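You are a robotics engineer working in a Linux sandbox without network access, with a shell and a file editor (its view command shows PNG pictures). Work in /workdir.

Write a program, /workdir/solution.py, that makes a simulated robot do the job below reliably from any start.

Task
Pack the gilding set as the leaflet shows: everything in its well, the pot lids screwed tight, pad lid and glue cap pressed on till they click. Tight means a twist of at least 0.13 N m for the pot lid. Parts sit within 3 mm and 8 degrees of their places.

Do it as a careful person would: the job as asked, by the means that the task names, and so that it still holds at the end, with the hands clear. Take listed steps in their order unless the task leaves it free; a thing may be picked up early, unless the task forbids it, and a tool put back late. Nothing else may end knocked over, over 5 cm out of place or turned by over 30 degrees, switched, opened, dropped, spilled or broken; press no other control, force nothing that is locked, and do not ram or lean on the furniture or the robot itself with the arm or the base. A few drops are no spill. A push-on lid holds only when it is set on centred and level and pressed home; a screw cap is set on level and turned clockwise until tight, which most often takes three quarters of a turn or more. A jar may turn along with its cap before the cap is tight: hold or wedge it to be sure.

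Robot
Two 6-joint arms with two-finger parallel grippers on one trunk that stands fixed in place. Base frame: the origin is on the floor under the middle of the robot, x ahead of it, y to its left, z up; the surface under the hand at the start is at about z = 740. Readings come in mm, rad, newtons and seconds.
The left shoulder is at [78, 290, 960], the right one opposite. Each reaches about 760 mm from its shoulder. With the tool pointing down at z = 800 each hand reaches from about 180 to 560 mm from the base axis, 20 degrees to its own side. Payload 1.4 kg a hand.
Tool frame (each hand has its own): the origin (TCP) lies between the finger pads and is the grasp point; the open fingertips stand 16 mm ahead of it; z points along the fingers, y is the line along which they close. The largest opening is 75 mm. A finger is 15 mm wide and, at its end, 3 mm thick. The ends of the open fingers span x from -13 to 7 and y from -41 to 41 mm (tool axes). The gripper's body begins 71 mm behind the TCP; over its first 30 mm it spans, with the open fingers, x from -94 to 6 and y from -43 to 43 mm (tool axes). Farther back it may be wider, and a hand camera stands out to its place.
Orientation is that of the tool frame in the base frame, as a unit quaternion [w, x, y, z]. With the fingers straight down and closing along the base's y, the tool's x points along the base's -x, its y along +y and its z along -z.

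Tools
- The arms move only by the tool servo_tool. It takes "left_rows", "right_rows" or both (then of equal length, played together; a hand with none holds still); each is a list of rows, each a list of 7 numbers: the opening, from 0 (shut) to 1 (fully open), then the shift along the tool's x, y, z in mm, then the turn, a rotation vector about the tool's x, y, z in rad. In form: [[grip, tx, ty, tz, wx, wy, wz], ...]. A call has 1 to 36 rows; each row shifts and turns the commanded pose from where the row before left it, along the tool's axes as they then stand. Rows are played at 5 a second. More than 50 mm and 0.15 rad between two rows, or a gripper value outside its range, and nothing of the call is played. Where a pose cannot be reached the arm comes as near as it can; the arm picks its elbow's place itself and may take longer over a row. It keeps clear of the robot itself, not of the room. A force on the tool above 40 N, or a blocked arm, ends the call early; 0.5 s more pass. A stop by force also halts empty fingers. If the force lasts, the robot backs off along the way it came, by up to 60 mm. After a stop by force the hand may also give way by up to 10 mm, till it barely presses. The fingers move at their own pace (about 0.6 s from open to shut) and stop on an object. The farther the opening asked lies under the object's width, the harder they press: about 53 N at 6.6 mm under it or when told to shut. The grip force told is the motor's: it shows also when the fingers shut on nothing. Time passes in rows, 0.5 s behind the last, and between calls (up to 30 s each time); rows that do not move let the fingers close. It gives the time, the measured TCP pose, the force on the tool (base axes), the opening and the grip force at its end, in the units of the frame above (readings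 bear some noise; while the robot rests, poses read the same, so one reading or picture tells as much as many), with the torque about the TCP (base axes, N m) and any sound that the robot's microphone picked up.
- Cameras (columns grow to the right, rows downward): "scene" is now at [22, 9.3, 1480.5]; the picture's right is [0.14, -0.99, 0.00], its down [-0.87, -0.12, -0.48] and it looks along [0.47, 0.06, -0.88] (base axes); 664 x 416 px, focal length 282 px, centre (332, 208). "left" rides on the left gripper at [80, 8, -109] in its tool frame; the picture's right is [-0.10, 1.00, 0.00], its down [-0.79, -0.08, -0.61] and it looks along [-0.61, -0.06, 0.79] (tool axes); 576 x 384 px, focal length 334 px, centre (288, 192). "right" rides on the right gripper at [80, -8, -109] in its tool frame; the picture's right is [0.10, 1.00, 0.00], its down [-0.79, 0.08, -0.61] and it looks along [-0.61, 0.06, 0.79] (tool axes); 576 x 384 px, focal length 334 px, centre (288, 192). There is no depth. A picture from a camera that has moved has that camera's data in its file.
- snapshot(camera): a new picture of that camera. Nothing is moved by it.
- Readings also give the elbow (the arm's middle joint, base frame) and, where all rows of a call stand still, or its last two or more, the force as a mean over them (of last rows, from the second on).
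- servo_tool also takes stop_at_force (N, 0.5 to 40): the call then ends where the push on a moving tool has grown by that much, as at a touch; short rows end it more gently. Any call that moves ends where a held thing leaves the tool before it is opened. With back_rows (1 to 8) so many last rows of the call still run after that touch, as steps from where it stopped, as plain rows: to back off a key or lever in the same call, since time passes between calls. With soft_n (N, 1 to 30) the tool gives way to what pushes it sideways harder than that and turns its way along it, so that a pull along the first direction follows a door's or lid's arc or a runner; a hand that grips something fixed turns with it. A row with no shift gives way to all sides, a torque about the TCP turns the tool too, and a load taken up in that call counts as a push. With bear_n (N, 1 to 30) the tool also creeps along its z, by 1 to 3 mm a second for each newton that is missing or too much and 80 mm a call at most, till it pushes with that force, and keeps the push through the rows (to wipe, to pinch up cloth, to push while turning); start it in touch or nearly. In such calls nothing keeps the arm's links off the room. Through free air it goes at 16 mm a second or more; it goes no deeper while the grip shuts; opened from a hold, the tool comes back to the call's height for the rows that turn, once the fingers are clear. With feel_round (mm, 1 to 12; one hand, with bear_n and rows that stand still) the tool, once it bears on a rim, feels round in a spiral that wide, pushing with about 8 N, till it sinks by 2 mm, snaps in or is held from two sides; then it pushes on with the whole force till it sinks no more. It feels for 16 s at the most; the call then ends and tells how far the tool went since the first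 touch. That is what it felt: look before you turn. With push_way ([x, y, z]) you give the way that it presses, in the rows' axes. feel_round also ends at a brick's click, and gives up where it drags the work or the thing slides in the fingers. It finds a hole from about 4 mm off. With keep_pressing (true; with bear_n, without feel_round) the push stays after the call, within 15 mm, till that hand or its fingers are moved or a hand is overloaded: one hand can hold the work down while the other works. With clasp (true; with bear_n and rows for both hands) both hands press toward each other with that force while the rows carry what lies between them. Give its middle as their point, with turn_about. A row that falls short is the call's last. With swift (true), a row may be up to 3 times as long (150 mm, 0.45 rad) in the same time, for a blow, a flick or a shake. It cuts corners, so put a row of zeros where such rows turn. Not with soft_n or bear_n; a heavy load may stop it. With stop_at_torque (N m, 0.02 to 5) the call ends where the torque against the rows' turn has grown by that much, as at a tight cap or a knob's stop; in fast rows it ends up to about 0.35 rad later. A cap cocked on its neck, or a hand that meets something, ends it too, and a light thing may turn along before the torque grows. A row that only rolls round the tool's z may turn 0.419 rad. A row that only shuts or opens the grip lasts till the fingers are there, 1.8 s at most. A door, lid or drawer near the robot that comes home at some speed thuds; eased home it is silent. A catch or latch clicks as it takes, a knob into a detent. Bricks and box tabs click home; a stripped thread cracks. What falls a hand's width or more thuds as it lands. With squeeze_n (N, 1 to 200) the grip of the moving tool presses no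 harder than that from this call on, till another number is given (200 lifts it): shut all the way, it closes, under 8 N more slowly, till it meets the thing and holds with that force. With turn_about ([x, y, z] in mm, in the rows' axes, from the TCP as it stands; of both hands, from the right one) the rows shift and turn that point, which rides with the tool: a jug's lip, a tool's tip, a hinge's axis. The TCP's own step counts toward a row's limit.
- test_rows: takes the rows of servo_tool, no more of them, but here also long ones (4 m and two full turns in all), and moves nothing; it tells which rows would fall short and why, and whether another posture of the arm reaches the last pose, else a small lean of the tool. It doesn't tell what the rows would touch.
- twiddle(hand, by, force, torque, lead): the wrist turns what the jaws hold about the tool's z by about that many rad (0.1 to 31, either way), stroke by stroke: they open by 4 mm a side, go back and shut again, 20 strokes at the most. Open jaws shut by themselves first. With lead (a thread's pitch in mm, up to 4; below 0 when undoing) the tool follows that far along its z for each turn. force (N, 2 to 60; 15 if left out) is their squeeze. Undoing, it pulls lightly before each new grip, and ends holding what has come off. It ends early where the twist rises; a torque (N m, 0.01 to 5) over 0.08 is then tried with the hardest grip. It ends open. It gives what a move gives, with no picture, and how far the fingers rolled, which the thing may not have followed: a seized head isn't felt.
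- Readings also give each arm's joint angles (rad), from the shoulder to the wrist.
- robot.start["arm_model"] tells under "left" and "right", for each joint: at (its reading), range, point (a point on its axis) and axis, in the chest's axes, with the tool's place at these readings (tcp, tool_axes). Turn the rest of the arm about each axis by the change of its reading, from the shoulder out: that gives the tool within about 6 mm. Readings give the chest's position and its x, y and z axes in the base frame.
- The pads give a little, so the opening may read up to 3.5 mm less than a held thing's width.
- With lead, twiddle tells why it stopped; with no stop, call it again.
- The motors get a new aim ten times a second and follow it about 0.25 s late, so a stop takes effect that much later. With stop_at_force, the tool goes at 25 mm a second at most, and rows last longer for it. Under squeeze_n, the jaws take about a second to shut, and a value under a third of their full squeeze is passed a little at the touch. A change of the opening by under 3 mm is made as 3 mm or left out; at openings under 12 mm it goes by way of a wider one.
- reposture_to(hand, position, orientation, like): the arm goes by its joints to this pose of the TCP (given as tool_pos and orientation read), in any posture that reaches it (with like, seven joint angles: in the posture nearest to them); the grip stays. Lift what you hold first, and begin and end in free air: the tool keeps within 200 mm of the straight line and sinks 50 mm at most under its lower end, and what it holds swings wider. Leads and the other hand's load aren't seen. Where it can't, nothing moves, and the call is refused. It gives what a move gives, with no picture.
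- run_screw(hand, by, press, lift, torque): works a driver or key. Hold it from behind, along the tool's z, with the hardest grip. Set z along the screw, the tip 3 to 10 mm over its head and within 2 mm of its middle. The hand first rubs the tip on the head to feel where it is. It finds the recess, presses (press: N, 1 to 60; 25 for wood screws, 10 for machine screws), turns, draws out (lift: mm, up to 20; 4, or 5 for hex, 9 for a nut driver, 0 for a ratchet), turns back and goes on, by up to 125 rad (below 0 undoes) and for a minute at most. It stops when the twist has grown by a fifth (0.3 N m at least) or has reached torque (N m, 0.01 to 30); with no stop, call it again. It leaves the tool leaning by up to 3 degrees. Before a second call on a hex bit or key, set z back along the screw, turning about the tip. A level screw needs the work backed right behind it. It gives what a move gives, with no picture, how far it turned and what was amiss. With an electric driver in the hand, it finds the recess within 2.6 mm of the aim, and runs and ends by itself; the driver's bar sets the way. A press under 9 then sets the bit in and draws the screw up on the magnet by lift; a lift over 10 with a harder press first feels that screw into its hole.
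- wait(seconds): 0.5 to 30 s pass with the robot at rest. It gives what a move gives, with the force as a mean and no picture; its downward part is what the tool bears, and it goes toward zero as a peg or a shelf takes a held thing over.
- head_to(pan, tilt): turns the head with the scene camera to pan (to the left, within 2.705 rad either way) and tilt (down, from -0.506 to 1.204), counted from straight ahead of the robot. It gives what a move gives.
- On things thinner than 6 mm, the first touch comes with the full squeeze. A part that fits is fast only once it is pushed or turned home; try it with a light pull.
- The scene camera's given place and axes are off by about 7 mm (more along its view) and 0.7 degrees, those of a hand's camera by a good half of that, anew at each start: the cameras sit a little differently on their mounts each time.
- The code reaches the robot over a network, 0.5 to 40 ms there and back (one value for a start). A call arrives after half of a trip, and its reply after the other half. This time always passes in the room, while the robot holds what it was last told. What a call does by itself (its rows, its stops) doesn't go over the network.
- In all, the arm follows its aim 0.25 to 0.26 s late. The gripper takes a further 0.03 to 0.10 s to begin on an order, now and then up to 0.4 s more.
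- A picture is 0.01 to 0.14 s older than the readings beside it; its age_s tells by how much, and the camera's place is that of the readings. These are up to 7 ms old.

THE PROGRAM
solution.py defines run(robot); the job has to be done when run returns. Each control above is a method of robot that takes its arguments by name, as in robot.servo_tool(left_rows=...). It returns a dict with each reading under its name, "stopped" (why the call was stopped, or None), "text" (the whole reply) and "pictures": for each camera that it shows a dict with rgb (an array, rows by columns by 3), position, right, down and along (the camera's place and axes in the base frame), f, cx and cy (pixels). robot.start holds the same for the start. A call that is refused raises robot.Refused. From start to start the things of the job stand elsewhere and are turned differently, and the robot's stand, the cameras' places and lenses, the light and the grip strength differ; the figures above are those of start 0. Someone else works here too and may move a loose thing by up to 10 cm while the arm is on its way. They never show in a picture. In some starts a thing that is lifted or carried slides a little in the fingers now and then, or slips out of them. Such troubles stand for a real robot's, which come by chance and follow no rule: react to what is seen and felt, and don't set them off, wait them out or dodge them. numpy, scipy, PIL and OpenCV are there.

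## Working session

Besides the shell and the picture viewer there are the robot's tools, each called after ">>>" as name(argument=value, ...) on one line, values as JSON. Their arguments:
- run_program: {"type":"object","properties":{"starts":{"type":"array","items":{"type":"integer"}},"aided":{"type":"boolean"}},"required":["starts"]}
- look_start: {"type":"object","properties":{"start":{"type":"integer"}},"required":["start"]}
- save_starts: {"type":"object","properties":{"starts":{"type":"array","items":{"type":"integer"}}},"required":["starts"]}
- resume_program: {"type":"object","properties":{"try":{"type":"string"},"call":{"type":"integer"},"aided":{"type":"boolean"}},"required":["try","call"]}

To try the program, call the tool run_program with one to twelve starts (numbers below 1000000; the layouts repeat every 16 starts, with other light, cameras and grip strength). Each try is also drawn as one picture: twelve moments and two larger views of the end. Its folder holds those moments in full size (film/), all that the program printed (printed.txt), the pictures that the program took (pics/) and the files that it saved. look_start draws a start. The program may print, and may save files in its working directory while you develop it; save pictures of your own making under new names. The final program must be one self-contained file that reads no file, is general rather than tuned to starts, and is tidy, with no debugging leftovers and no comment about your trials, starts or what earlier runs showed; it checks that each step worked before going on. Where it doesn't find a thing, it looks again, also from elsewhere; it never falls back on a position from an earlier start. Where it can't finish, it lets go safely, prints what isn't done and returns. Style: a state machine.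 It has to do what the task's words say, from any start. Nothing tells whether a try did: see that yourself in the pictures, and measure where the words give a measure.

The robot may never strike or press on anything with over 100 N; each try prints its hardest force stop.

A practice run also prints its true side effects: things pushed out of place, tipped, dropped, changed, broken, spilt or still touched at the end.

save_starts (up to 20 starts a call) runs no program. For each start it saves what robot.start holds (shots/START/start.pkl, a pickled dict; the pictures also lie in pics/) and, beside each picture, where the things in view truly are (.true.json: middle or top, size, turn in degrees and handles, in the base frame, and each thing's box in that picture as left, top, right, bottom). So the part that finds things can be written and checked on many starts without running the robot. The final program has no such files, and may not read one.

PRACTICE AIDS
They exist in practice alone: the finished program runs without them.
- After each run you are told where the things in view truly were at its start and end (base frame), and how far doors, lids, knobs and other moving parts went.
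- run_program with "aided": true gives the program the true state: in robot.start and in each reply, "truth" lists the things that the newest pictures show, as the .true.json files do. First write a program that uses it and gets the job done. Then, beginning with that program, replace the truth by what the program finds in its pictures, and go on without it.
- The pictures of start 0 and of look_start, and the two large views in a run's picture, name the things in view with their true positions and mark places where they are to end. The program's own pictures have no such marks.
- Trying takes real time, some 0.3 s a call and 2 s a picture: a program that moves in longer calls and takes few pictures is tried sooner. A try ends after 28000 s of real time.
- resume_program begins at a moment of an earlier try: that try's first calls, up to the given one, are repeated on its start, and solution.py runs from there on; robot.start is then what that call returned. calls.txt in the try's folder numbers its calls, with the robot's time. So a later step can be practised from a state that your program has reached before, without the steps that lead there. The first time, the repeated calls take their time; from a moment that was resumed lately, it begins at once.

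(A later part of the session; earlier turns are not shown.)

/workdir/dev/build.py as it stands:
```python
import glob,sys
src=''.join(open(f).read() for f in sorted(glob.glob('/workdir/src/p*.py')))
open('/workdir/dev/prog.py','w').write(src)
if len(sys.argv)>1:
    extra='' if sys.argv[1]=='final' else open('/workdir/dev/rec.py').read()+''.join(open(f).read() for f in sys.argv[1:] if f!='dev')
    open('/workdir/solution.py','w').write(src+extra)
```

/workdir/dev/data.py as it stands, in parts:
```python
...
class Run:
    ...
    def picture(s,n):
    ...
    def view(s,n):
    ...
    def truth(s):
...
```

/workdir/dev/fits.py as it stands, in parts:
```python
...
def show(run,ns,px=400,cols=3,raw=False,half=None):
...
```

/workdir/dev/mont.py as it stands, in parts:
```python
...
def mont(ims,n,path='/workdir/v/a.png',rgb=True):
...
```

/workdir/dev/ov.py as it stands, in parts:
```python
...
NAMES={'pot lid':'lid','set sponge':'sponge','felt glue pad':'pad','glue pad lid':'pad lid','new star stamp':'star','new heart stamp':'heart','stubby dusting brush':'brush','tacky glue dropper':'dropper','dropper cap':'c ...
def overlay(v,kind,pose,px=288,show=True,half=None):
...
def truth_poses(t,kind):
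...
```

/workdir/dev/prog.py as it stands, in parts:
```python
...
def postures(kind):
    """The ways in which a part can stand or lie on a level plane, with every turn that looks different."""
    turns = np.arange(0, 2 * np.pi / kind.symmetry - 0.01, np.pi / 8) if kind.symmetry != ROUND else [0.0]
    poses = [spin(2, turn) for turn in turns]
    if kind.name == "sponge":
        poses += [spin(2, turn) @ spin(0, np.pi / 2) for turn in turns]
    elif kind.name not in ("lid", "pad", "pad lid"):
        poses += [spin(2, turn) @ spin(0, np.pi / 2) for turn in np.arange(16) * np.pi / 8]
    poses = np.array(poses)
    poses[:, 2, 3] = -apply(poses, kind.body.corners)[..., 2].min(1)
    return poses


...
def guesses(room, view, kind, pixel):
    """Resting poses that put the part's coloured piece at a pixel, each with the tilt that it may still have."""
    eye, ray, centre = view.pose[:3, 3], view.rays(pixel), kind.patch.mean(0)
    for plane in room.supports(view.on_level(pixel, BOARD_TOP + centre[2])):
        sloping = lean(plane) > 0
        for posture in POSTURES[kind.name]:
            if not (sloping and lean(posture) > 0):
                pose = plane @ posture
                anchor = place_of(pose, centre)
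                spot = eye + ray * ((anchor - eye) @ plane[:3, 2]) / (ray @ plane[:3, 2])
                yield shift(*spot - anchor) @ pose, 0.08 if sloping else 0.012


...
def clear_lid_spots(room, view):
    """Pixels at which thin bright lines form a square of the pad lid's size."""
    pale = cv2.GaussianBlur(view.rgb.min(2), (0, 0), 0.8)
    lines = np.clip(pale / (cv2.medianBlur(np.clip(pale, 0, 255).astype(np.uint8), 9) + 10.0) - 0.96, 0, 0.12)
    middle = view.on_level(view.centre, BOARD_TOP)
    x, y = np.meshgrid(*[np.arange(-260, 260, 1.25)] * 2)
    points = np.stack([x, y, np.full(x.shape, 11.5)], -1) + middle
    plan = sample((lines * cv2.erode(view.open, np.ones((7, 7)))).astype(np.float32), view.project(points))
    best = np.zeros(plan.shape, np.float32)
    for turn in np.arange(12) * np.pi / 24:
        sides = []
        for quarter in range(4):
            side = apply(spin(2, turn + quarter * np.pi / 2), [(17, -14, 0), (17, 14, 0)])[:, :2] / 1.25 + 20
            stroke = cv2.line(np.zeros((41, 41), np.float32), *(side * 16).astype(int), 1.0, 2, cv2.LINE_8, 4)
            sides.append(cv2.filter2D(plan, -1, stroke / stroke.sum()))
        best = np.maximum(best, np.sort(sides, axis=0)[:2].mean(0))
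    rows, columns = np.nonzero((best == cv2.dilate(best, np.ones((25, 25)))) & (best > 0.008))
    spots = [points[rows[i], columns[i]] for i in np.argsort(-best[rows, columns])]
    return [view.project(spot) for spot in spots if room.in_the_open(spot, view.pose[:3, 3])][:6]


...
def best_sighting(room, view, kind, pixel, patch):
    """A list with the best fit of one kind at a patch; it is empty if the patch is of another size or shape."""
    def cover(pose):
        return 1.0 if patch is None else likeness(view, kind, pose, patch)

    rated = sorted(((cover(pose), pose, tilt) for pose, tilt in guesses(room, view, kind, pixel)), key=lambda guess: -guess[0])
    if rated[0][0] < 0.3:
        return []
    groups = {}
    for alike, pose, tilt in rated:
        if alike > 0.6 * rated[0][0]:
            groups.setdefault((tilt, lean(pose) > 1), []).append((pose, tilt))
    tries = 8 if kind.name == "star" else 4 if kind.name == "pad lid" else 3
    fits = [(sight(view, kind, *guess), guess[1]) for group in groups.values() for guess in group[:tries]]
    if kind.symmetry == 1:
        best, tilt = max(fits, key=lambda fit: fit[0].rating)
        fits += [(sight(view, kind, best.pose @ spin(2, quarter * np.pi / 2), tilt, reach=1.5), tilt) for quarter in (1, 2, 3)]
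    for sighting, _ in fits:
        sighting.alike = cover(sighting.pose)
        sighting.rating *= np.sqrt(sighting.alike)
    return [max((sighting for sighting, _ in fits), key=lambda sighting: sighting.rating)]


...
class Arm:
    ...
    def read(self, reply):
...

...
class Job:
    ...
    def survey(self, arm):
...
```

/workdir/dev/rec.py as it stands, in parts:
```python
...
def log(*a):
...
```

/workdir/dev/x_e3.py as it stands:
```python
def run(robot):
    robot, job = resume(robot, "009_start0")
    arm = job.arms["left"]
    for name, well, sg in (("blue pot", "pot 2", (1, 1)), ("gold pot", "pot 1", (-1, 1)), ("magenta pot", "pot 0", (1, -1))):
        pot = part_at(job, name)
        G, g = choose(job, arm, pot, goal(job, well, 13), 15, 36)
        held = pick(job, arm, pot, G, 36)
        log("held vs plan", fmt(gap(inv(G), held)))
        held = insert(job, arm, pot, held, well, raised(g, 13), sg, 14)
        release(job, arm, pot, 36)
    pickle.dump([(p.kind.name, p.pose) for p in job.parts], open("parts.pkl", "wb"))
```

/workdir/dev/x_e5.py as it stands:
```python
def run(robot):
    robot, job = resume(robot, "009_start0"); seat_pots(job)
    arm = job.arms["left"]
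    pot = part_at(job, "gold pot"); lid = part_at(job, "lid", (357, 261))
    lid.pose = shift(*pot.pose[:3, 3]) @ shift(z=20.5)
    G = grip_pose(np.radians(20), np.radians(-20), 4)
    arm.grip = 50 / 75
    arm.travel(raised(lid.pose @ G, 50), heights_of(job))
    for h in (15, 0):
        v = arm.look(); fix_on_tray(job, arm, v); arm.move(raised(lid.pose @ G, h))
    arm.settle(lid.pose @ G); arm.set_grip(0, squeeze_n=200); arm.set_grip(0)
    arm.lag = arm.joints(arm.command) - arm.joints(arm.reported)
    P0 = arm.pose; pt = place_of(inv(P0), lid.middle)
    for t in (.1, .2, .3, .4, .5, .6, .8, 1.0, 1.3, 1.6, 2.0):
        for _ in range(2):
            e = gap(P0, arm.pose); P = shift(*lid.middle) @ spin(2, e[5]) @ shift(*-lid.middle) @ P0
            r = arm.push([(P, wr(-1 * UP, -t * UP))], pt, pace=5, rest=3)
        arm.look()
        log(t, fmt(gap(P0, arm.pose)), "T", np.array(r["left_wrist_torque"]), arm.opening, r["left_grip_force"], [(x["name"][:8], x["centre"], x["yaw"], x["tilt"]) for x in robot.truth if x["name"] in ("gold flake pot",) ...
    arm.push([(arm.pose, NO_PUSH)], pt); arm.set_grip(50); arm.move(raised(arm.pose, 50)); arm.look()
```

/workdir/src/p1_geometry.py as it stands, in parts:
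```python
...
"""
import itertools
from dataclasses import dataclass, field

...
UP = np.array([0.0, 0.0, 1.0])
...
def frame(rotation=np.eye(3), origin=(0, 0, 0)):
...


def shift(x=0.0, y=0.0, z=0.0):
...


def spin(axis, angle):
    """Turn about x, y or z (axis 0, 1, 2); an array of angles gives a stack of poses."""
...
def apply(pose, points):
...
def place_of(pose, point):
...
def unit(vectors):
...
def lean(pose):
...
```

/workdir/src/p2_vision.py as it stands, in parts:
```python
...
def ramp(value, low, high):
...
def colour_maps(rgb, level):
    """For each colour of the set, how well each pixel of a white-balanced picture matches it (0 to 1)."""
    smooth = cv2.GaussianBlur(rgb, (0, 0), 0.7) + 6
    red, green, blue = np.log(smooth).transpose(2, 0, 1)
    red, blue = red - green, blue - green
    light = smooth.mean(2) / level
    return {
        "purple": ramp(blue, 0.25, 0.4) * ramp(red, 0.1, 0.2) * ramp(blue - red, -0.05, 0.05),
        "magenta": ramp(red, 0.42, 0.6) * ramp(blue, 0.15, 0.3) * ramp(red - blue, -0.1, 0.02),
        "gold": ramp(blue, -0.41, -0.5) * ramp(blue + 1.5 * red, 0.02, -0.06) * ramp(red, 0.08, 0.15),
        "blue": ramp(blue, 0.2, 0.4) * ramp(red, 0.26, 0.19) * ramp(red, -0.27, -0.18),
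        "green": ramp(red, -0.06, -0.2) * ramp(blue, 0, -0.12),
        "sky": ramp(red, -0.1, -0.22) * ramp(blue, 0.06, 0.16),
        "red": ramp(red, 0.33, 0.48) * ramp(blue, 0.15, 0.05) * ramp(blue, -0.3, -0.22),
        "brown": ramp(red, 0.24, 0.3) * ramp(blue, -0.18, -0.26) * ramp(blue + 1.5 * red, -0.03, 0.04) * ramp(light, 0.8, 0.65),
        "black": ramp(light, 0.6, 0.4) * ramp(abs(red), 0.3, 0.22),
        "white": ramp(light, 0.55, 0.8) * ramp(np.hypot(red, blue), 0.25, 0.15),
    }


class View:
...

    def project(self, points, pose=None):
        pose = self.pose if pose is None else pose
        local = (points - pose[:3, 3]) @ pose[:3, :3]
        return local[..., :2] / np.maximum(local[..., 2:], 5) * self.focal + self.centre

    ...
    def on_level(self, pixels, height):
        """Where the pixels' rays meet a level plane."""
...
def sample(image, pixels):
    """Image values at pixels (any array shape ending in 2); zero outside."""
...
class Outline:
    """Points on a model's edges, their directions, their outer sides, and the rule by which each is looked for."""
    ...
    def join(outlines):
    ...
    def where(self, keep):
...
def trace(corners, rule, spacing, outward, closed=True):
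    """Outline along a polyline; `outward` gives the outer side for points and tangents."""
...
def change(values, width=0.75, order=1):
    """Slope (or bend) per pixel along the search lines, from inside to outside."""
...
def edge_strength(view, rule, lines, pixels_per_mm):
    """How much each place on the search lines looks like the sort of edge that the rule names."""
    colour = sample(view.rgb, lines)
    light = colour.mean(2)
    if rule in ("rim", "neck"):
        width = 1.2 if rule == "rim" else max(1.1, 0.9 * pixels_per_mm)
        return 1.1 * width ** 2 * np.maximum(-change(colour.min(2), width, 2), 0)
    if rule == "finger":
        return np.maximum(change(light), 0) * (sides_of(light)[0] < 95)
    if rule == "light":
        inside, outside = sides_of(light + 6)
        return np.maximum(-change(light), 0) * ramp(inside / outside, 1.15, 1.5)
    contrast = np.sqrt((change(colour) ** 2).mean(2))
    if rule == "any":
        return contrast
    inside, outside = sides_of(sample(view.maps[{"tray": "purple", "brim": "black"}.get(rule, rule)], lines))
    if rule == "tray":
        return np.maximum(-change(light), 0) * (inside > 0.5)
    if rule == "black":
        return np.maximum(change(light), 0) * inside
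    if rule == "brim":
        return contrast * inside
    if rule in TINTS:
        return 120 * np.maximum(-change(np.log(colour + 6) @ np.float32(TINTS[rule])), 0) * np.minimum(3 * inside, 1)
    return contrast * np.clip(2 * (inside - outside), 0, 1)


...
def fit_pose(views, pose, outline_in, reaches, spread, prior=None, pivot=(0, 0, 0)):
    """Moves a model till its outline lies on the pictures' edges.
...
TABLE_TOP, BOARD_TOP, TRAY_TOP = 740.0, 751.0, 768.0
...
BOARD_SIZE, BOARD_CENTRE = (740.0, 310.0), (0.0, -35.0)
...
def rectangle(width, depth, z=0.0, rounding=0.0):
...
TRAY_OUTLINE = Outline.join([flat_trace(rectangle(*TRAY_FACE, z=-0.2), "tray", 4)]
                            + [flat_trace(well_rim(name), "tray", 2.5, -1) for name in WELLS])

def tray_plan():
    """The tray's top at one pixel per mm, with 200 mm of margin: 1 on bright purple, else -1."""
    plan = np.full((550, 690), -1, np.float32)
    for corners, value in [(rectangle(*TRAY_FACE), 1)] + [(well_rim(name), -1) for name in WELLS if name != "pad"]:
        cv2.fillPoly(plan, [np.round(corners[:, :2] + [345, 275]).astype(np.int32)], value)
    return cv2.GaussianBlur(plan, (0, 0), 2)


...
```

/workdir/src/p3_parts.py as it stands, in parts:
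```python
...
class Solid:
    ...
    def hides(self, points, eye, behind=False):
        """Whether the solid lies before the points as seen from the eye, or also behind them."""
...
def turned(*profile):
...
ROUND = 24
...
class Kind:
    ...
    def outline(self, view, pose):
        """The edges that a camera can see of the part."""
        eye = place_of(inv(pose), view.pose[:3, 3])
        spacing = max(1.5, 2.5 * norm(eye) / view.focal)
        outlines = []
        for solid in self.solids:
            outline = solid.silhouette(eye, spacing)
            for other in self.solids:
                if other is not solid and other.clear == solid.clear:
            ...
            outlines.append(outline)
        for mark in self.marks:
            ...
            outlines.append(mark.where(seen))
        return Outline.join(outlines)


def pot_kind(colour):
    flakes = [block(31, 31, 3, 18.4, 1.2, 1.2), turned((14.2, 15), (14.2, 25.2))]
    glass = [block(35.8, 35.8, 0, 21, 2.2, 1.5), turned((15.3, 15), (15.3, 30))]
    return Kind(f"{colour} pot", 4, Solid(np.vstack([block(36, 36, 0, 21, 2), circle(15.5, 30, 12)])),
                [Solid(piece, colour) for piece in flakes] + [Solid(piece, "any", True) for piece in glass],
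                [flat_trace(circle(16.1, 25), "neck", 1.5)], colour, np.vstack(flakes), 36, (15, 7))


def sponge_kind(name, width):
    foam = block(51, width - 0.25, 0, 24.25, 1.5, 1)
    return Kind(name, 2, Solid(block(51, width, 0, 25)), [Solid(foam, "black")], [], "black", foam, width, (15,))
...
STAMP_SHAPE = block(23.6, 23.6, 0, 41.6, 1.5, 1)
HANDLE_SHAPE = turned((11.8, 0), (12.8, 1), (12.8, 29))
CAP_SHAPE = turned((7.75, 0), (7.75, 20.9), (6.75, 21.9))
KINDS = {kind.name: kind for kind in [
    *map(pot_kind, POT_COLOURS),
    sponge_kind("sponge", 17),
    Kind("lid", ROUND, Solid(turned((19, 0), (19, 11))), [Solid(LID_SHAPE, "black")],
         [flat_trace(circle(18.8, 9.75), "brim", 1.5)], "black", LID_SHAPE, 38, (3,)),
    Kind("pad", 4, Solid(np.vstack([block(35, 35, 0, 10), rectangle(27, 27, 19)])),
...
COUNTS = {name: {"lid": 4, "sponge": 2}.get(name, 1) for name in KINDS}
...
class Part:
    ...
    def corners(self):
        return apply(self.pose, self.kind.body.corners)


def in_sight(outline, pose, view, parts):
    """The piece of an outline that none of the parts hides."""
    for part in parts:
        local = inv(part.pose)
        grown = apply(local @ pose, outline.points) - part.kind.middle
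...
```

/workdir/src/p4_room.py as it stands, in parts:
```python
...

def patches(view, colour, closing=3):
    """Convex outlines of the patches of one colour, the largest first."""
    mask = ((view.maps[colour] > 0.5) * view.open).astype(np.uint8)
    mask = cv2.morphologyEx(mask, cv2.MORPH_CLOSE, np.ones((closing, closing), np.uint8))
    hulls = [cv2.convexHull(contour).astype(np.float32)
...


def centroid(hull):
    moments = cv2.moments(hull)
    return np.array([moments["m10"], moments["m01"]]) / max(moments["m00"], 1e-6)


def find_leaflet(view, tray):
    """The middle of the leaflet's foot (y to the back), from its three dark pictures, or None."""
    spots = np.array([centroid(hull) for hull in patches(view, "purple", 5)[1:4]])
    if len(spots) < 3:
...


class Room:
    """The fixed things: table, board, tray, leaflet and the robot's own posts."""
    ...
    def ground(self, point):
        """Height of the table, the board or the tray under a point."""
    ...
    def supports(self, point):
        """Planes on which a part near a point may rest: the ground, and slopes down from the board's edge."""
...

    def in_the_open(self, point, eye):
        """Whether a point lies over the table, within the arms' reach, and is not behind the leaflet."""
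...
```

View /workdir/v/a.png

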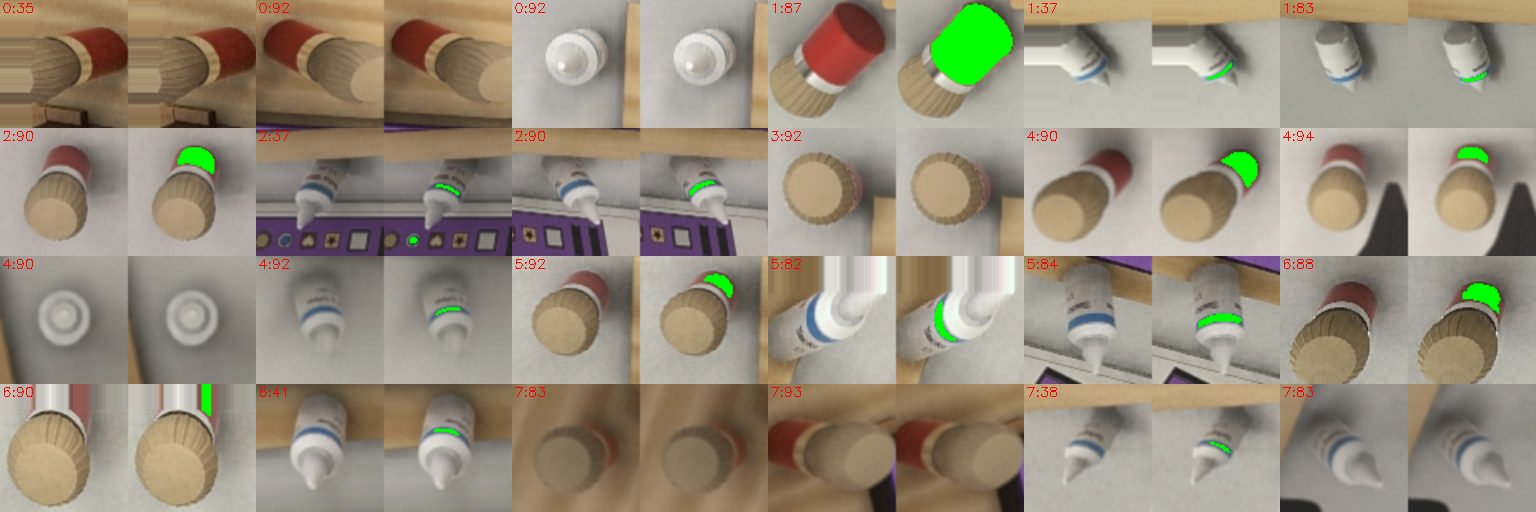

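```bash
cd /workdir && python - <<'E'
p='src/p2_vision.py'; s=open(p).read()
s=s.replace('''"red": ramp(red, 0.33, 0.48) * ramp(blue, 0.15, 0.05) * ramp(blue, -0.3, -0.22),''','''"red": ramp(red, 0.33, 0.48) * ramp(blue, 0.15, 0.05) * ramp(red + 1.2 * blue, 0.15, 0.3),''')
s=s.replace('''        "white": ramp(light, 0.55, 0.8) * ramp(np.hypot(red, blue), 0.25, 0.15),\n''','''        "wood": ramp(blue - red, -0.22, -0.4),\n''')
s=s.replace('''"sky": ramp(red, -0.1, -0.22) * ramp(blue, 0.06, 0.16),''','''"sky": ramp(red, -0.06, -0.18) * ramp(blue, 0.04, 0.14),''')
s=s.replace('''    if rule == "brim":
        return contrast * inside
''','''    if rule == "brim":
        return contrast * inside
    if rule == "wood":
        return 120 * np.maximum(change(np.log(colour + 6) @ np.float32([-1, 0, 1])), 0) * inside * (1 - outside)
''')
s=s.replace('''def tray_plan():''','''def board_outline(eye):
    """The board's silhouette for an eye; both are given in the tray's frame."""
    corners = rectangle(*BOARD_SIZE) + [*BOARD_CENTRE, 0]
    sides = []
    for start, end in zip(corners, np.roll(corners, -1, 0)):
        outward = unit(np.cross(end - start, UP))
        level = (TABLE_TOP if (eye - start) @ outward > 0 else BOARD_TOP) - TRAY_TOP
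        sides.append(trace([start + level * UP, end + level * UP], "wood", 5, lambda points, _: points * 0 + outward, False))
    return Outline.join(sides)


def tray_plan():''')
open(p,'w').write(s)
p='src/p3_parts.py'; s=open(p).read()
s=s.replace('HANDLE_SHAPE = turned((11.8, 0), (12.8, 1), (12.8, 29))','HANDLE_SHAPE = turned((11.8, 0), (12.8, 1), (12.8, 15), (12.8, 28.7))')
s=s.replace('''        return Outline.join(outlines)


def pot_kind''','''        return Outline.join(outlines)

    def patch_in(self, view, pose):
        """The convex outline of the coloured piece in a picture; a single point if it is hidden."""
        points = self.patch
        if self.colour in ("red", "sky") and len(self.solids) > 1:
            eye = place_of(inv(pose), view.pose[:3, 3])
            seen = ~np.any([solid.hides(points, eye) for solid in self.solids], axis=0)
            points = points[seen] if seen.any() else points[:1]
        return cv2.convexHull(view.project(apply(pose, points)).astype(np.float32))


def pot_kind''')
open(p,'w').write(s)
p='src/p4_room.py'; s=open(p).read()
s=s.replace('''    moments = cv2.moments(hull)
    return np.array([moments["m10"], moments["m01"]]) / max(moments["m00"], 1e-6)''','''    moments = cv2.moments(hull)
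    return np.array([moments["m10"], moments["m01"]]) / moments["m00"] if moments["m00"] > 1 else hull[:, 0].mean(0)''')
s=s.replace('''    def in_the_open(''','''    def bears(self, part):
        """Whether a part that stands level could do so here, given the board's edge."""
        inside = (np.array(BOARD_SIZE) / 2 - abs(apply(inv(self.board), [part.middle, *part.corners])[:, :2])).min(1)
        return inside[0] > -3 if part.corners[:, 2].min() > (TABLE_TOP + BOARD_TOP) / 2 else inside.max() < 4

    def in_the_open(''')
open(p,'w').write(s)
E
cat > src/p4b_finding.py <<'E'


# ------------------------------------------------------------------------------------------- finding the parts

LEVEL, SLOPING, ANY_TILT = 0.012, 0.08, 0.25
PLAUSIBLE, CERTAIN = 0.55, 0.92


@dataclass(eq=False)
class Sighting(Part):
    """A part as fitted to a picture; a rating of 1 is as good as its kind usually gets."""
    rating: float = 0.0
    tilt: float = LEVEL


def postures(kind):
    """The ways in which a part can stand or lie on a level plane, with every turn that looks different."""
    turns = np.arange(0, 2 * np.pi / kind.symmetry - 0.01, np.pi / 8) if kind.symmetry != ROUND else [0.0]
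    poses = [spin(2, turn) for turn in turns]
    if kind.name == "sponge":
        poses += [spin(2, turn) @ spin(0, np.pi / 2) for turn in turns]
    elif kind.name not in ("lid", "pad", "pad lid"):
        poses += [spin(2, turn) @ spin(0, np.pi / 2) for turn in np.arange(16) * np.pi / 8]
    poses = np.array(poses)
    poses[:, 2, 3] = -apply(poses, kind.body.corners)[..., 2].min(1)
    return poses


POSTURES = {name: postures(kind) for name, kind in KINDS.items()}
USUAL_RATING = {"gold pot": 0.55, "magenta pot": 0.68, "blue pot": 0.68, "green pot": 0.68, "brush": 0.65, "dropper": 0.65, "star": 0.75}


def likeness(hull, patch):
    """How well two convex outlines cover each other (0 to 1)."""
    common = cv2.intersectConvexConvex(hull, patch)[0] if len(hull) > 2 else 0.0
    return common / (cv2.contourArea(hull) + cv2.contourArea(patch) - common)


def sight(view, kind, pose, tilt=LEVEL, reach=3.0, hidden_by=(), floor=0.0):
    """Fits a part to a picture, from a guess that may be off by `reach` mm.  Edges below `floor` do not show."""
    def outline_in(view, pose):
        outline = in_sight(kind.outline(view, pose), pose, view, hidden_by)
        return outline.where(apply(pose, outline.points)[:, 2] > floor)

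    pixels = np.clip(reach * view.focal / norm(pose[:3, 3] - view.pose[:3, 3]), 2.5, 16)
    fit = fit_pose([view], pose, outline_in, (pixels, max(pixels / 2, 2), 1.7, 1.5),
                   [reach, reach, 1 + 20 * tilt, tilt, tilt, 0.2], pivot=kind.middle)
    rating = fit.count / (fit.count / max(fit.share, 0.01) + 8) / USUAL_RATING.get(kind.name, 0.85)
    if kind.colour != "clear":
        hull = kind.patch_in(view, fit.pose)
        rating *= 0.55 + 0.5 * max((likeness(hull, patch) for patch in patches(view, kind.colour)[:40]), default=0)
    return Sighting(kind, fit.pose, rating, tilt)


def guesses(room, view, kind, pixel):
    """Resting poses that put the part's coloured piece at a pixel, each with the tilt that it may still have."""
    eye, centre = view.pose[:3, 3], kind.patch.mean(0)
    for plane in room.supports(view.on_level(pixel, BOARD_TOP + centre[2])):
        for posture in POSTURES[kind.name]:
            if lean(plane) == 0 or lean(posture) == 0:
                pose = plane @ posture
                for seen_at in (lambda: view.project(place_of(pose, centre)), lambda: centroid(kind.patch_in(view, pose))):
                    rays = view.rays([seen_at(), pixel])
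                    spots = rays * ((place_of(pose, centre) - eye) @ plane[:3, 2]) / (rays @ plane[:3, 2:3])
                    pose = shift(*spots[1] - spots[0]) @ pose
                yield pose, SLOPING if lean(plane) else LEVEL


def clear_lid_spots(room, view):
    """Pixels at which thin bright lines form a square of the pad lid's size."""
    pale = cv2.GaussianBlur(view.rgb.min(2), (0, 0), 0.8)
    lines = np.clip(pale / (cv2.medianBlur(np.clip(pale, 0, 255).astype(np.uint8), 9) + 10.0) - 0.96, 0, 0.12)
    x, y = np.meshgrid(*[np.arange(-240, 240, 1.25)] * 2)
    points = np.stack([x, y, np.full(x.shape, 11.5)], -1) + view.on_level(view.centre * [1, 0.6], BOARD_TOP)
    plan = sample((lines * cv2.erode(view.open, np.ones((7, 7)))).astype(np.float32), view.project(points))
    best = np.zeros(plan.shape, np.float32)
    for turn in np.arange(12) * np.pi / 24:
        sides = []
        for quarter in range(4):
            side = apply(spin(2, turn + quarter * np.pi / 2), [(17, -14, 0), (17, 14, 0)])[:, :2] / 1.25 + 20
            stroke = cv2.line(np.zeros((41, 41), np.float32), *(side * 16).astype(int), 1.0, 2, cv2.LINE_8, 4)
            sides.append(cv2.filter2D(plan, -1, stroke / stroke.sum()))
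        best = np.maximum(best, np.sort(sides, axis=0)[:2].mean(0))
    rows, columns = np.nonzero((best == cv2.dilate(best, np.ones((25, 25)))) & (best > 0.008))
    spots = [points[rows[i], columns[i]] for i in np.argsort(-best[rows, columns])]
    return [view.project(spot) for spot in spots if room.in_the_open(spot, view.pose[:3, 3])][:8]


def weighed(room, sighting):
    """The sighting, rated down if it has the part rest in an unusual or impossible way."""
    lying = lean(sighting.pose) > 1
    sighting.rating *= {LEVEL: 1.0, SLOPING: 0.97, ANY_TILT: 0.85}[sighting.tilt] * (0.85 if lying and "pot" in sighting.kind.name else 1)
    if sighting.tilt == LEVEL and not room.bears(sighting):
        sighting.rating *= 0.8
    return sighting


def best_sighting(room, view, kind, pixel, patch):
    """A list with the best fit of one kind at a patch; it is empty if the patch is of another size or shape."""
    rated = sorted(((1.0 if patch is None else likeness(kind.patch_in(view, pose), patch), pose, tilt)
                    for pose, tilt in guesses(room, view, kind, pixel)), key=lambda guess: -guess[0])
    groups = {}
    for alike, pose, tilt in rated:
        if alike > max(0.25, 0.6 * rated[0][0]):
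            groups.setdefault((tilt, lean(pose) > 1, round(pose[2, 3] / 5) if tilt == LEVEL else 0), []).append((pose, tilt))
    tries = {"star": 8, "pad lid": 4}.get(kind.name, 3)
    fits = [weighed(room, sight(view, kind, *guess)) for group in groups.values() for guess in group[:tries]]
    fits.sort(key=lambda fit: -fit.rating)
    if fits and kind.symmetry == 1:
        fits += [weighed(room, sight(view, kind, fits[0].pose @ spin(2, quarter * np.pi / 2), fits[0].tilt, 1.5)) for quarter in (1, 2, 3)]
    return sorted(fits, key=lambda fit: -fit.rating)[:1]


def spot_parts(room, view, kinds, known, wanted=lambda spot: True):
    """Sightings of some kinds at the wanted spots, leaving out what the known parts account for."""
    eye, sightings = view.pose[:3, 3], []
    for colour in sorted({kind.colour for kind in kinds}):
        if colour == "clear":
            seeds = [(pixel, None) for pixel in clear_lid_spots(room, view)]
        else:
            seeds = [(centroid(patch), patch) for patch in patches(view, colour)[:40]]
        for pixel, patch in seeds:
            spot = view.on_level(pixel, BOARD_TOP + 12)
            area = 500 if patch is None else cv2.contourArea(patch) * (norm(spot - eye) / view.focal) ** 2
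            if (25 < area < 4000 and wanted(spot) and room.in_the_open(spot, eye)
                    and not any(part.covers(eye, view.rays(pixel)) for part in known)):
                for kind in (kind for kind in kinds if kind.colour == colour):
                    sightings += best_sighting(room, view, kind, pixel, patch)
    return sightings


def sort_out(sightings, known=()):
    """The best sightings that neither overlap nor make more parts of a kind than the set has."""
    parts = list(known)
    for sighting in sorted(sightings, key=lambda sighting: -sighting.rating):
        if (sighting.rating > PLAUSIBLE and all(norm(sighting.middle - part.middle) > 23 for part in parts)
                and sum(part.kind is sighting.kind for part in parts) < COUNTS[sighting.kind.name]):
            parts.append(sighting)
    return parts[len(known):]
E
python - <<'E'
p='/workdir/src/p3_parts.py'; s=open(p).read()
s=s.replace('''        return apply(self.pose, self.kind.body.corners)
''','''        return apply(self.pose, self.kind.body.corners)

    def covers(self, eye, ray):
        """Whether a ray meets the part."""
        far, eye = apply(inv(self.pose), [eye + 2000 * ray, eye])
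        return self.kind.body.hides(far[None], eye)[0]
''')
open(p,'w').write(s)
p='/workdir/src/p4_room.py'; s=open(p).read()
s=s.replace('def patches(view','@functools.lru_cache(maxsize=16)\ndef patches(view')
open(p,'w').write(s)
p='/workdir/src/p1_geometry.py'; s=open(p).read()
s=s.replace('import itertools\nfrom dataclasses import dataclass, field','import functools\nimport itertools\nfrom dataclasses import dataclass')
open(p,'w').write(s)
E
cd dev; python build.py; cat > det.py <<'E'
from ov import *
import sys,time
def fixview(room,v):
    o=Outline.join([TRAY_OUTLINE,board_outline(place_of(inv(room.tray),v.pose[:3,3]))])
    f=fit_pose([v],room.tray,lambda*_:o,(14,8,4,2,1.5),[3,3,3,.015,.015,.015],pivot=place_of(inv(room.tray),v.pose[:3,3]))
    if f.share>.6 and f.count>25: v.pose=room.tray@inv(f.pose)@v.pose
    return f
def run(i):
    r=Run(i); sc=[k for k in r.pics if r.pics[k]['cam']=='scene']; r.room=Room(r.room.tray,find_leaflet(r.view(sc[-1]),r.room.tray))
    T=[t for t in r.truth() if t['name'] in NAMES]; t0=time.time(); S=[]; sh=[]
    for n in r.survey():
        v=r.view(n); sh.append(round(fixview(r.room,v).share,1))
        known=[s for s in sort_out(S) if s.rating>CERTAIN]
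        for s in spot_parts(r.room,v,[k for k in KINDS.values() if sum(p.kind is k for p in known)<COUNTS[k.name]],known,lambda p:r.room.ground(p)!=TRAY_TOP): s.n=n; S.append(s)
    P=sort_out(S); msg=[]
    for s in P:
        t=min(T,key=lambda t:norm(t['world']-s.middle)); d=norm(s.middle-t['world']); tl=np.degrees(lean(s.pose))
        if NAMES[t['name']]!=s.kind.name or d>5 or abs(tl-t['tilt'])>7 or s.rating<.75: msg.append(f"{s.kind.name}@{s.n} r{s.rating:.2f} d{d:.0f} t{tl:.0f}/{t['tilt']}")
    miss=[k for k in KINDS if sum(p.kind.name==k for p in P)<COUNTS[k]]
    return f"{i} {time.time()-t0:.0f}s {len(P)} miss {miss} {msg} min share {min(sh)}"
if __name__=='__main__':
    from multiprocessing import Pool
    cv2.setNumThreads(1)
    print('\n'.join(Pool(2).map(run,sys.argv[1:] or [f'009_start{i}' for i in range(8)],1)))
E
OMP_NUM_THREADS=1 python det.py
```

```text
009_start0 15s 16 miss ['dropper'] ['pad@80 r0.93 d2 t27/19'] min share 0.8
009_start1 18s 15 miss ['pad', 'dropper'] ['cap@85 r0.90 d8 t32/90', 'gold pot@45 r0.58 d3 t90/0', 'heart@91 r0.58 d10 t90/0'] min share 0.9
009_start2 16s 16 miss ['pad'] ['gold pot@45 r0.69 d2 t0/0', 'dropper@90 r0.68 d2 t0/0'] min share 1.0
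009_start3 14s 15 miss ['gold pot', 'brush'] ['magenta pot@47 r1.05 d9 t27/21', 'pad lid@90 r0.65 d6 t1/0'] min share 0.8
009_start4 22s 14 miss ['sponge', 'brush', 'dropper'] ['star@86 r0.95 d13 t90/0', 'sponge@86 r0.61 d4 t90/0'] min share 0.8
009_start5 21s 14 miss ['magenta pot', 'gold pot', 'dropper'] ['pad@84 r0.93 d2 t8/0', 'brush@47 r0.57 d19 t13/22'] min share 0.7
009_start6 25s 14 miss ['magenta pot', 'gold pot', 'pad'] ['lid@49 r0.84 d3 t12/0', 'dropper@82 r0.57 d2 t0/0'] min share 0.9
009_start7 19s 14 miss ['lid', 'brush', 'dropper'] ['magenta pot@48 r1.09 d7 t22/20', 'gold pot@46 r0.67 d1 t0/0'] min share 0.9
```

```bash
cd /workdir/dev; cat > det2.py <<'E'
from det import *
def cases(L,px=200,cols=8):
  ims=[]
  for run,name in L:
    r=Run(run if isinstance(run,str) else f'009_start{run}'); sc=[k for k in r.pics if r.pics[k]['cam']=='scene']; r.room=Room(r.room.tray,find_leaflet(r.view(sc[-1]),r.room.tray)); k=KINDS[name]; c=0
    for t in [t for t in r.truth() if NAMES.get(t['name'])==name]:
      for n in r.survey():
        v=r.view(n); p=v.project(t['world'])
        if sample(v.open,p+np.array([[0,0],[15,15],[-15,-15],[15,-15],[-15,15]])).min()<.9 or c>=2: continue
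        fixview(r.room,v); S=[s for s in spot_parts(r.room,v,[k],[],lambda q:norm(q-t['world'])<70)]
        b=max((sight(v,k,P,LEVEL if t['tilt']<3 or t['tilt']>60 else SLOPING,5) for P in truth_poses(t,k)),key=lambda s:s.rating)
        if max([s.rating for s in S],default=0)>.9: continue
        c+=1; im=overlay(v,k,b.pose,px,half=34); cv2.putText(im,f"{run}:{n} {b.rating:.2f}/{max([s.rating for s in S],default=0):.2f}",(2,14),0,.5,(255,255,0),1); ims.append(im)
        im=overlay(v,k,b.pose,px,False,34)
        if k.colour!='clear':
            w=r.view(n); w.pose=v.pose; w.rgb[w.maps[k.colour]>.5]=(0,255,255); im=overlay(w,k,b.pose,px,False,34)
        ims.append(im)
  mont(ims,cols)
if __name__=='__main__': cases([(1,'pad'),(2,'pad'),(6,'pad'),(3,'gold pot'),(5,'gold pot'),(6,'gold pot'),(5,'magenta pot'),(6,'magenta pot'),(4,'brush'),(7,'brush'),(5,'dropper'),(7,'dropper'),(4,'star'),(1,'heart')],190)
E
python det2.py
```

```text
(no output)
```

View /workdir/v/a.png

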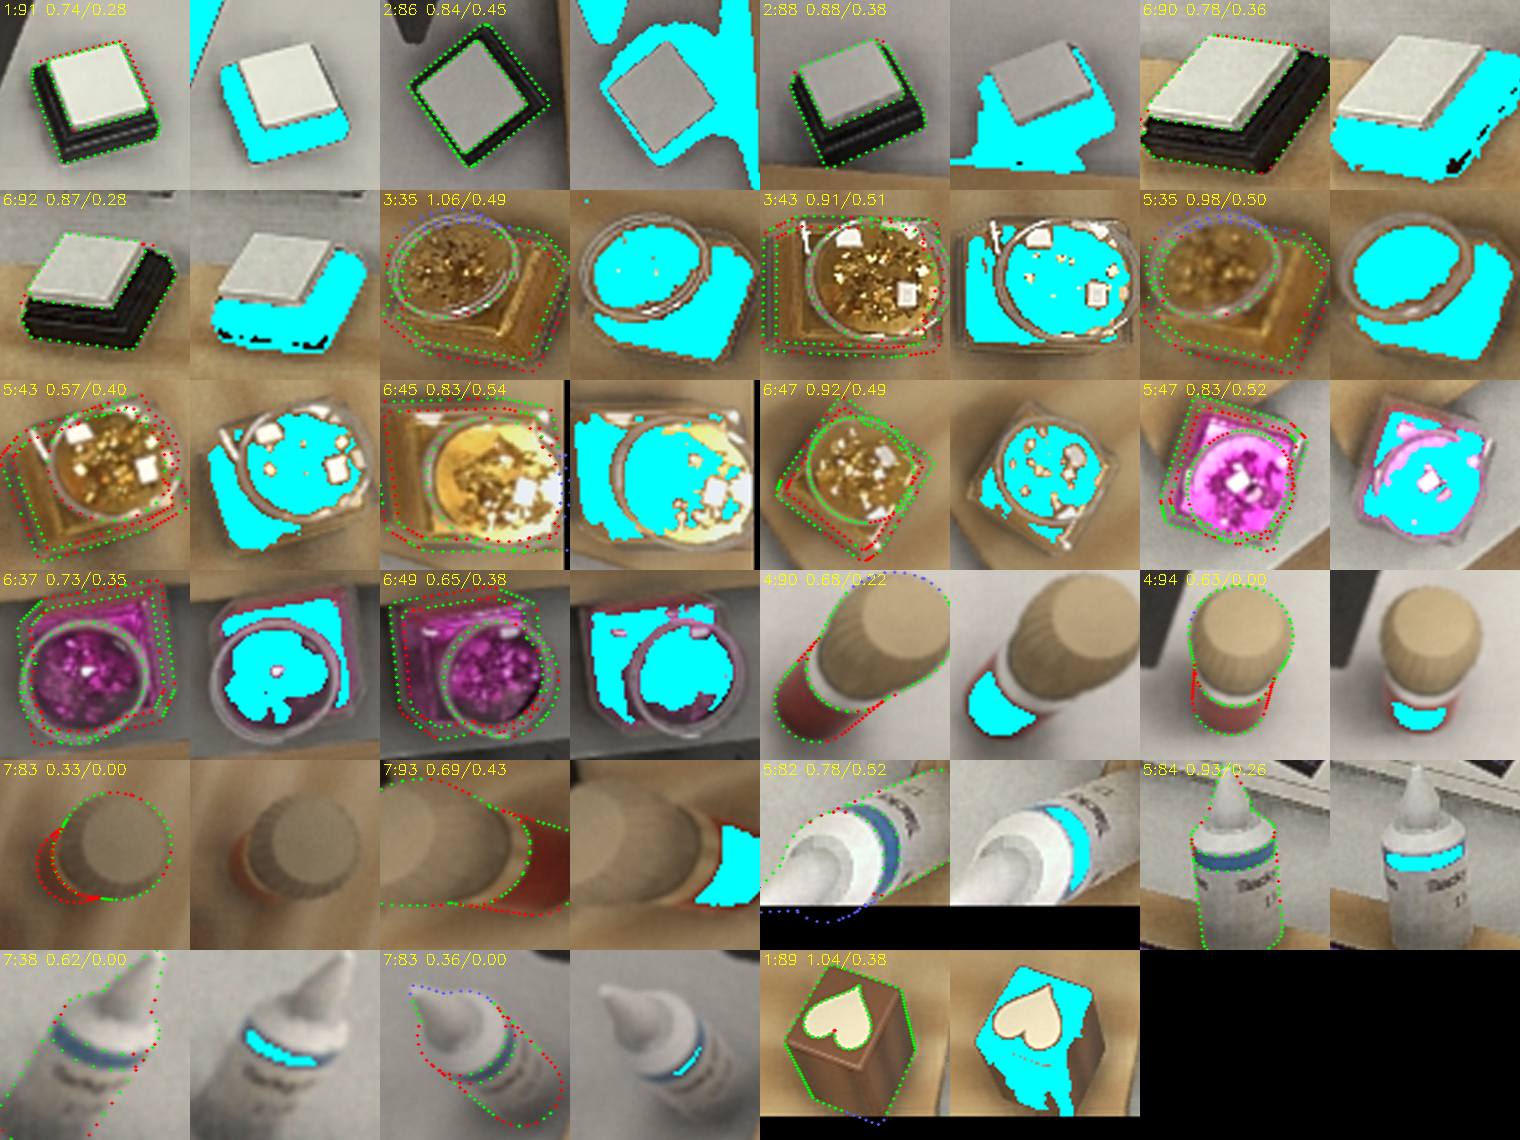

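```bash
cd /workdir && python - <<'E'
p='src/p2_vision.py'; s=open(p).read()
s=s.replace('"black": ramp(light, 0.6, 0.4) * ramp(abs(red), 0.3, 0.22),','"black": ramp(light, 0.62, 0.25) * ramp(abs(red), 0.36, 0.26),')
s=s.replace('''        return np.maximum(change(light), 0) * inside
    if rule == "brim":
        return contrast * inside''','''        return np.maximum(change(light), 0) * np.minimum(2 * inside, 1)
    if rule == "brim":
        return contrast * np.minimum(2 * inside, 1)''')
s=s.replace('''    return contrast * np.clip(2 * (inside - outside), 0, 1)
''','''    return contrast * np.clip(3 * (inside - outside), 0, 1)
''')
s=s.replace('''"red": ramp(red, 0.33, 0.48) * ramp(blue, 0.15, 0.05) * ramp(red + 1.2 * blue, 0.15, 0.3),''','''"red": ramp(red, 0.2, 0.4) * ramp(blue, 0.15, 0.05) * ramp(red + 1.2 * blue, 0.08, 0.26),''')
s=s.replace('''    def project(self, points, pose=None):
        pose = self.pose if pose is None else pose
        local = (points - pose[:3, 3]) @ pose[:3, :3]
''','''    @functools.cached_property
    def edge_maps(self):
        """For eight directions of an edge's normal, how much such an edge shows at or near each pixel (0 to 1)."""
        smooth = cv2.GaussianBlur(self.rgb, (0, 0), 0.8)
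        across, down = (cv2.Sobel(smooth, -1, *order, scale=0.125) for order in ((1, 0), (0, 1)))
        whole = (across ** 2 + down ** 2).mean(2) + 1e-3
        maps = []
        for angle in np.arange(8) * np.pi / 8:
            share = (cv2.addWeighted(across, np.cos(angle), down, np.sin(angle), 0) ** 2).mean(2) / whole
            edges = ramp(whole ** 0.5, 1.5, 6) * ramp(share, 0.7, 0.92) * self.open
            maps.append(cv2.GaussianBlur(edges.astype(np.float32), (0, 0), 1.2))
        return np.array(maps)

    def project(self, points):
        local = (points - self.pose[:3, 3]) @ self.pose[:3, :3]
''')
open(p,'w').write(s)
p='src/p4_room.py'; s=open(p).read()
s=s.replace('@functools.lru_cache(maxsize=16)\ndef patches(view, colour, closing=3):','def patches(view, colour):').replace('(view.maps[colour] > 0.5) * view.open','(view.maps[colour] > 0.6) * view.open').replace('np.ones((closing, closing), np.uint8)','np.ones((5, 5), np.uint8)').replace('patches(view, "purple", 5)','patches(view, "purple")')
open(p,'w').write(s)
p='src/p4b_finding.py'; s=open(p).read()
a=s.index('@dataclass(eq=False)\nclass Sighting'); b=s.index('def clear_lid_spots')
s=s[:a]+'''@dataclass(eq=False)
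class Sighting(Part):
    """A part as fitted to a picture.  A rating of 1 is as good as its kind usually gets; evidence counts edges."""
    rating: float = 0.0
    evidence: float = 0.0
    tilt: float = LEVEL


def resting(kind, poses):
    poses = np.array(poses).reshape(-1, 4, 4)
    poses[:, 2, 3] = -apply(poses, kind.body.corners)[..., 2].min(1)
    return poses


def postures(kind):
    """How a part can stand, and how it can lie, on a level plane, with every turn that looks different."""
    turns = spin(2, np.arange(24) * np.pi / 12)
    standing = turns[:24 // (4 if kind.symmetry == 1 else kind.symmetry)]
    lying = turns[:{"lid": 0, "pad": 0, "pad lid": 0, "sponge": 12, "cap": 12}.get(kind.name, 24)] @ spin(0, np.pi / 2)
    return resting(kind, standing), resting(kind, lying)


POSTURES = {name: postures(kind) for name, kind in KINDS.items()}
USUAL_SHARE = {"gold pot": 0.55, "magenta pot": 0.66, "blue pot": 0.66, "green pot": 0.66, "brush": 0.7, "dropper": 0.7, "star": 0.75}


def inner_pixels(hull):
    """Pixels spread over a convex outline."""
    corners = hull[np.linspace(0, len(hull) - 1, 10).astype(int), 0]
    middle = centroid(hull)
    return np.vstack([middle + (corners - middle) * share for share in (0.45, 0.8)])


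def sight(view, kind, pose, tilt=LEVEL, reach=3.0, hidden_by=(), floor=0.0):
    """Fits a part to a picture, from a guess that may be off by `reach` mm.  Edges below `floor` do not show."""
    def outline_in(view, pose):
        outline = in_sight(kind.outline(view, pose), pose, view, hidden_by)
        return outline.where(apply(pose, outline.points)[:, 2] > floor)

    pixels = np.clip(reach * view.focal / norm(pose[:3, 3] - view.pose[:3, 3]), 2.5, 16)
    fit = fit_pose([view], pose, outline_in, (pixels, max(pixels / 2, 2), 1.7, 1.5),
                   [reach, reach, 1 + 20 * tilt, tilt, tilt, 0.2], pivot=kind.middle)
    colour = 1.0
    if kind.colour != "clear":
        colour = 0.55 + 0.45 * min(sample(view.maps[kind.colour], inner_pixels(kind.patch_in(view, fit.pose))).mean() / 0.3, 1)
    rating = colour * fit.count / (fit.count / max(fit.share, 0.01) + 8) / USUAL_SHARE.get(kind.name, 0.85)
    return Sighting(kind, fit.pose, rating, rating * fit.count ** 0.5, tilt)


def slide_to(view, pose, plane, point, pixel):
    """The pose slid along a plane till a point of it shows at a pixel."""
    eye, ray, anchor = view.pose[:3, 3], view.rays(pixel), place_of(pose, point)
    return shift(*eye + ray * ((anchor - eye) @ plane[:3, 2]) / (ray @ plane[:3, 2]) - anchor) @ pose


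def scan(view, kind, plane, posture, pixel):
    """The place on a plane, near a pixel, where a part in some posture best meets the edges and its colour."""
    centre = kind.patch.mean(0)
    pose = slide_to(view, plane @ posture, plane, centre, pixel)
    outline = kind.outline(view, pose)
    points = apply(pose, outline.points)
    pixels = view.project(points)
    along = view.project(points + 0.2 * outline.tangents @ pose[:3, :3].T) - pixels
    directions = np.round(np.arctan2(along[:, 0], -along[:, 1]) * 8 / np.pi).astype(int) % 8
    span = 18 * view.focal / norm(pose[:3, 3] - view.pose[:3, 3])
    steps = np.round(np.linspace(-span, span, 25)).astype(int)

    def window(pixels):
        x, y = np.round(pixels).astype(int).T[..., None, None]
        return np.clip(y + steps[:, None], 0, view.rgb.shape[0] - 1), np.clip(x + steps, 0, view.rgb.shape[1] - 1)

    score = view.edge_maps[(directions[:, None, None], *window(pixels))].mean(0)
    if kind.colour != "clear":
        score *= 0.3 + view.maps[kind.colour][window(inner_pixels(kind.patch_in(view, pose)))].mean(0)
    row, column = np.unravel_index(score.argmax(), score.shape)
    return score.max(), slide_to(view, pose, plane, centre, pixel + steps[[column, row]])


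'''+s[b:]
a=s.index('def weighed'); b=s.index('def sort_out')
s=s[:a]+'''def weighed(room, sighting):
    """The sighting, rated down if it has the part rest in an unusual or impossible way."""
    weight = {LEVEL: 1.0, SLOPING: 0.97, ANY_TILT: 0.85}[sighting.tilt]
    weight *= 0.85 if lean(sighting.pose) > 1 and sighting.kind.name != "cap" else 1
    weight *= 0.8 if sighting.tilt == LEVEL and not room.bears(sighting) else 1
    return Sighting(sighting.kind, sighting.pose, weight * sighting.rating, weight * sighting.evidence, sighting.tilt)


def best_sighting(room, view, kind, pixel):
    """The best fit of one kind near a pixel."""
    standing, lying = POSTURES[kind.name]
    planes = room.supports(view.on_level(pixel, BOARD_TOP + kind.patch[:, 2].mean()))
    fits = []
    for postures in (standing, lying):
        if fits and kind.name != "cap" and max(fit.rating for fit in fits) > CERTAIN:
            break
        for plane in (plane for plane in planes if postures is standing or not lean(plane)):
            guesses = sorted((scan(view, kind, plane, posture, pixel) for posture in postures), key=lambda guess: -guess[0])
            for _, pose in guesses[:2]:
                fit = sight(view, kind, pose, SLOPING if lean(plane) else LEVEL)
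                fits.append(weighed(room, fit))
                if kind.symmetry == 1 and fit.rating > 0.3:
                    fits += [weighed(room, sight(view, kind, fit.pose @ spin(2, quarter * np.pi / 2), fit.tilt, 1.5))
                             for quarter in (1, 2, 3)]
    return max(fits, key=lambda fit: fit.evidence)


def spot_parts(room, view, kinds, known, wanted=lambda spot: True):
    """Sightings of some kinds at the wanted spots, leaving out what the known parts account for."""
    eye, sightings = view.pose[:3, 3], []
    for colour in sorted({kind.colour for kind in kinds}, key=lambda colour: (colour == "clear", colour)):
        if colour == "clear":
            seeds = [(pixel, None) for pixel in clear_lid_spots(room, view)]
        else:
            seeds = [(centroid(patch), patch) for patch in patches(view, colour)[:40]]
        for pixel, patch in seeds:
            spot = view.on_level(pixel, BOARD_TOP + 12)
            if not (wanted(spot) and room.in_the_open(spot, eye)):
                continue
            for kind in (kind for kind in kinds if kind.colour == colour):
                usual = cv2.contourArea(kind.patch_in(view, shift(*spot - 12 * UP))) + 20
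                settled = known + [sighting for sighting in sightings if sighting.rating > CERTAIN]
                if ((patch is None or 0.15 < cv2.contourArea(patch) / usual < 2.6)
                        and not any(part.covers(eye, view.rays(pixel)) for part in settled)):
                    sightings.append(best_sighting(room, view, kind, pixel))
    return sightings


'''+s[b:]
open(p,'w').write(s)
E
cd dev; python build.py; OMP_NUM_THREADS=1 python det.py
```

```text
009_start0 16s 16 miss ['dropper'] [] min share 0.8
009_start1 18s 17 miss [] ['cap@85 r0.92 d9 t32/90'] min share 0.9
009_start2 18s 17 miss [] [] min share 1.0
009_start3 14s 16 miss ['brush'] ['magenta pot@47 r1.02 d9 t27/21', 'lid@45 r0.95 d3 t13/28'] min share 0.8
009_start4 21s 16 miss ['dropper'] [] min share 0.8
009_start5 21s 17 miss [] [] min share 0.7
009_start6 18s 17 miss [] ['magenta pot@37 r0.94 d6 t19/21', 'lid@49 r0.90 d2 t11/0'] min share 0.9
009_start7 19s 17 miss [] ['lid@36 r0.57 d0 t29/23'] min share 0.9
```

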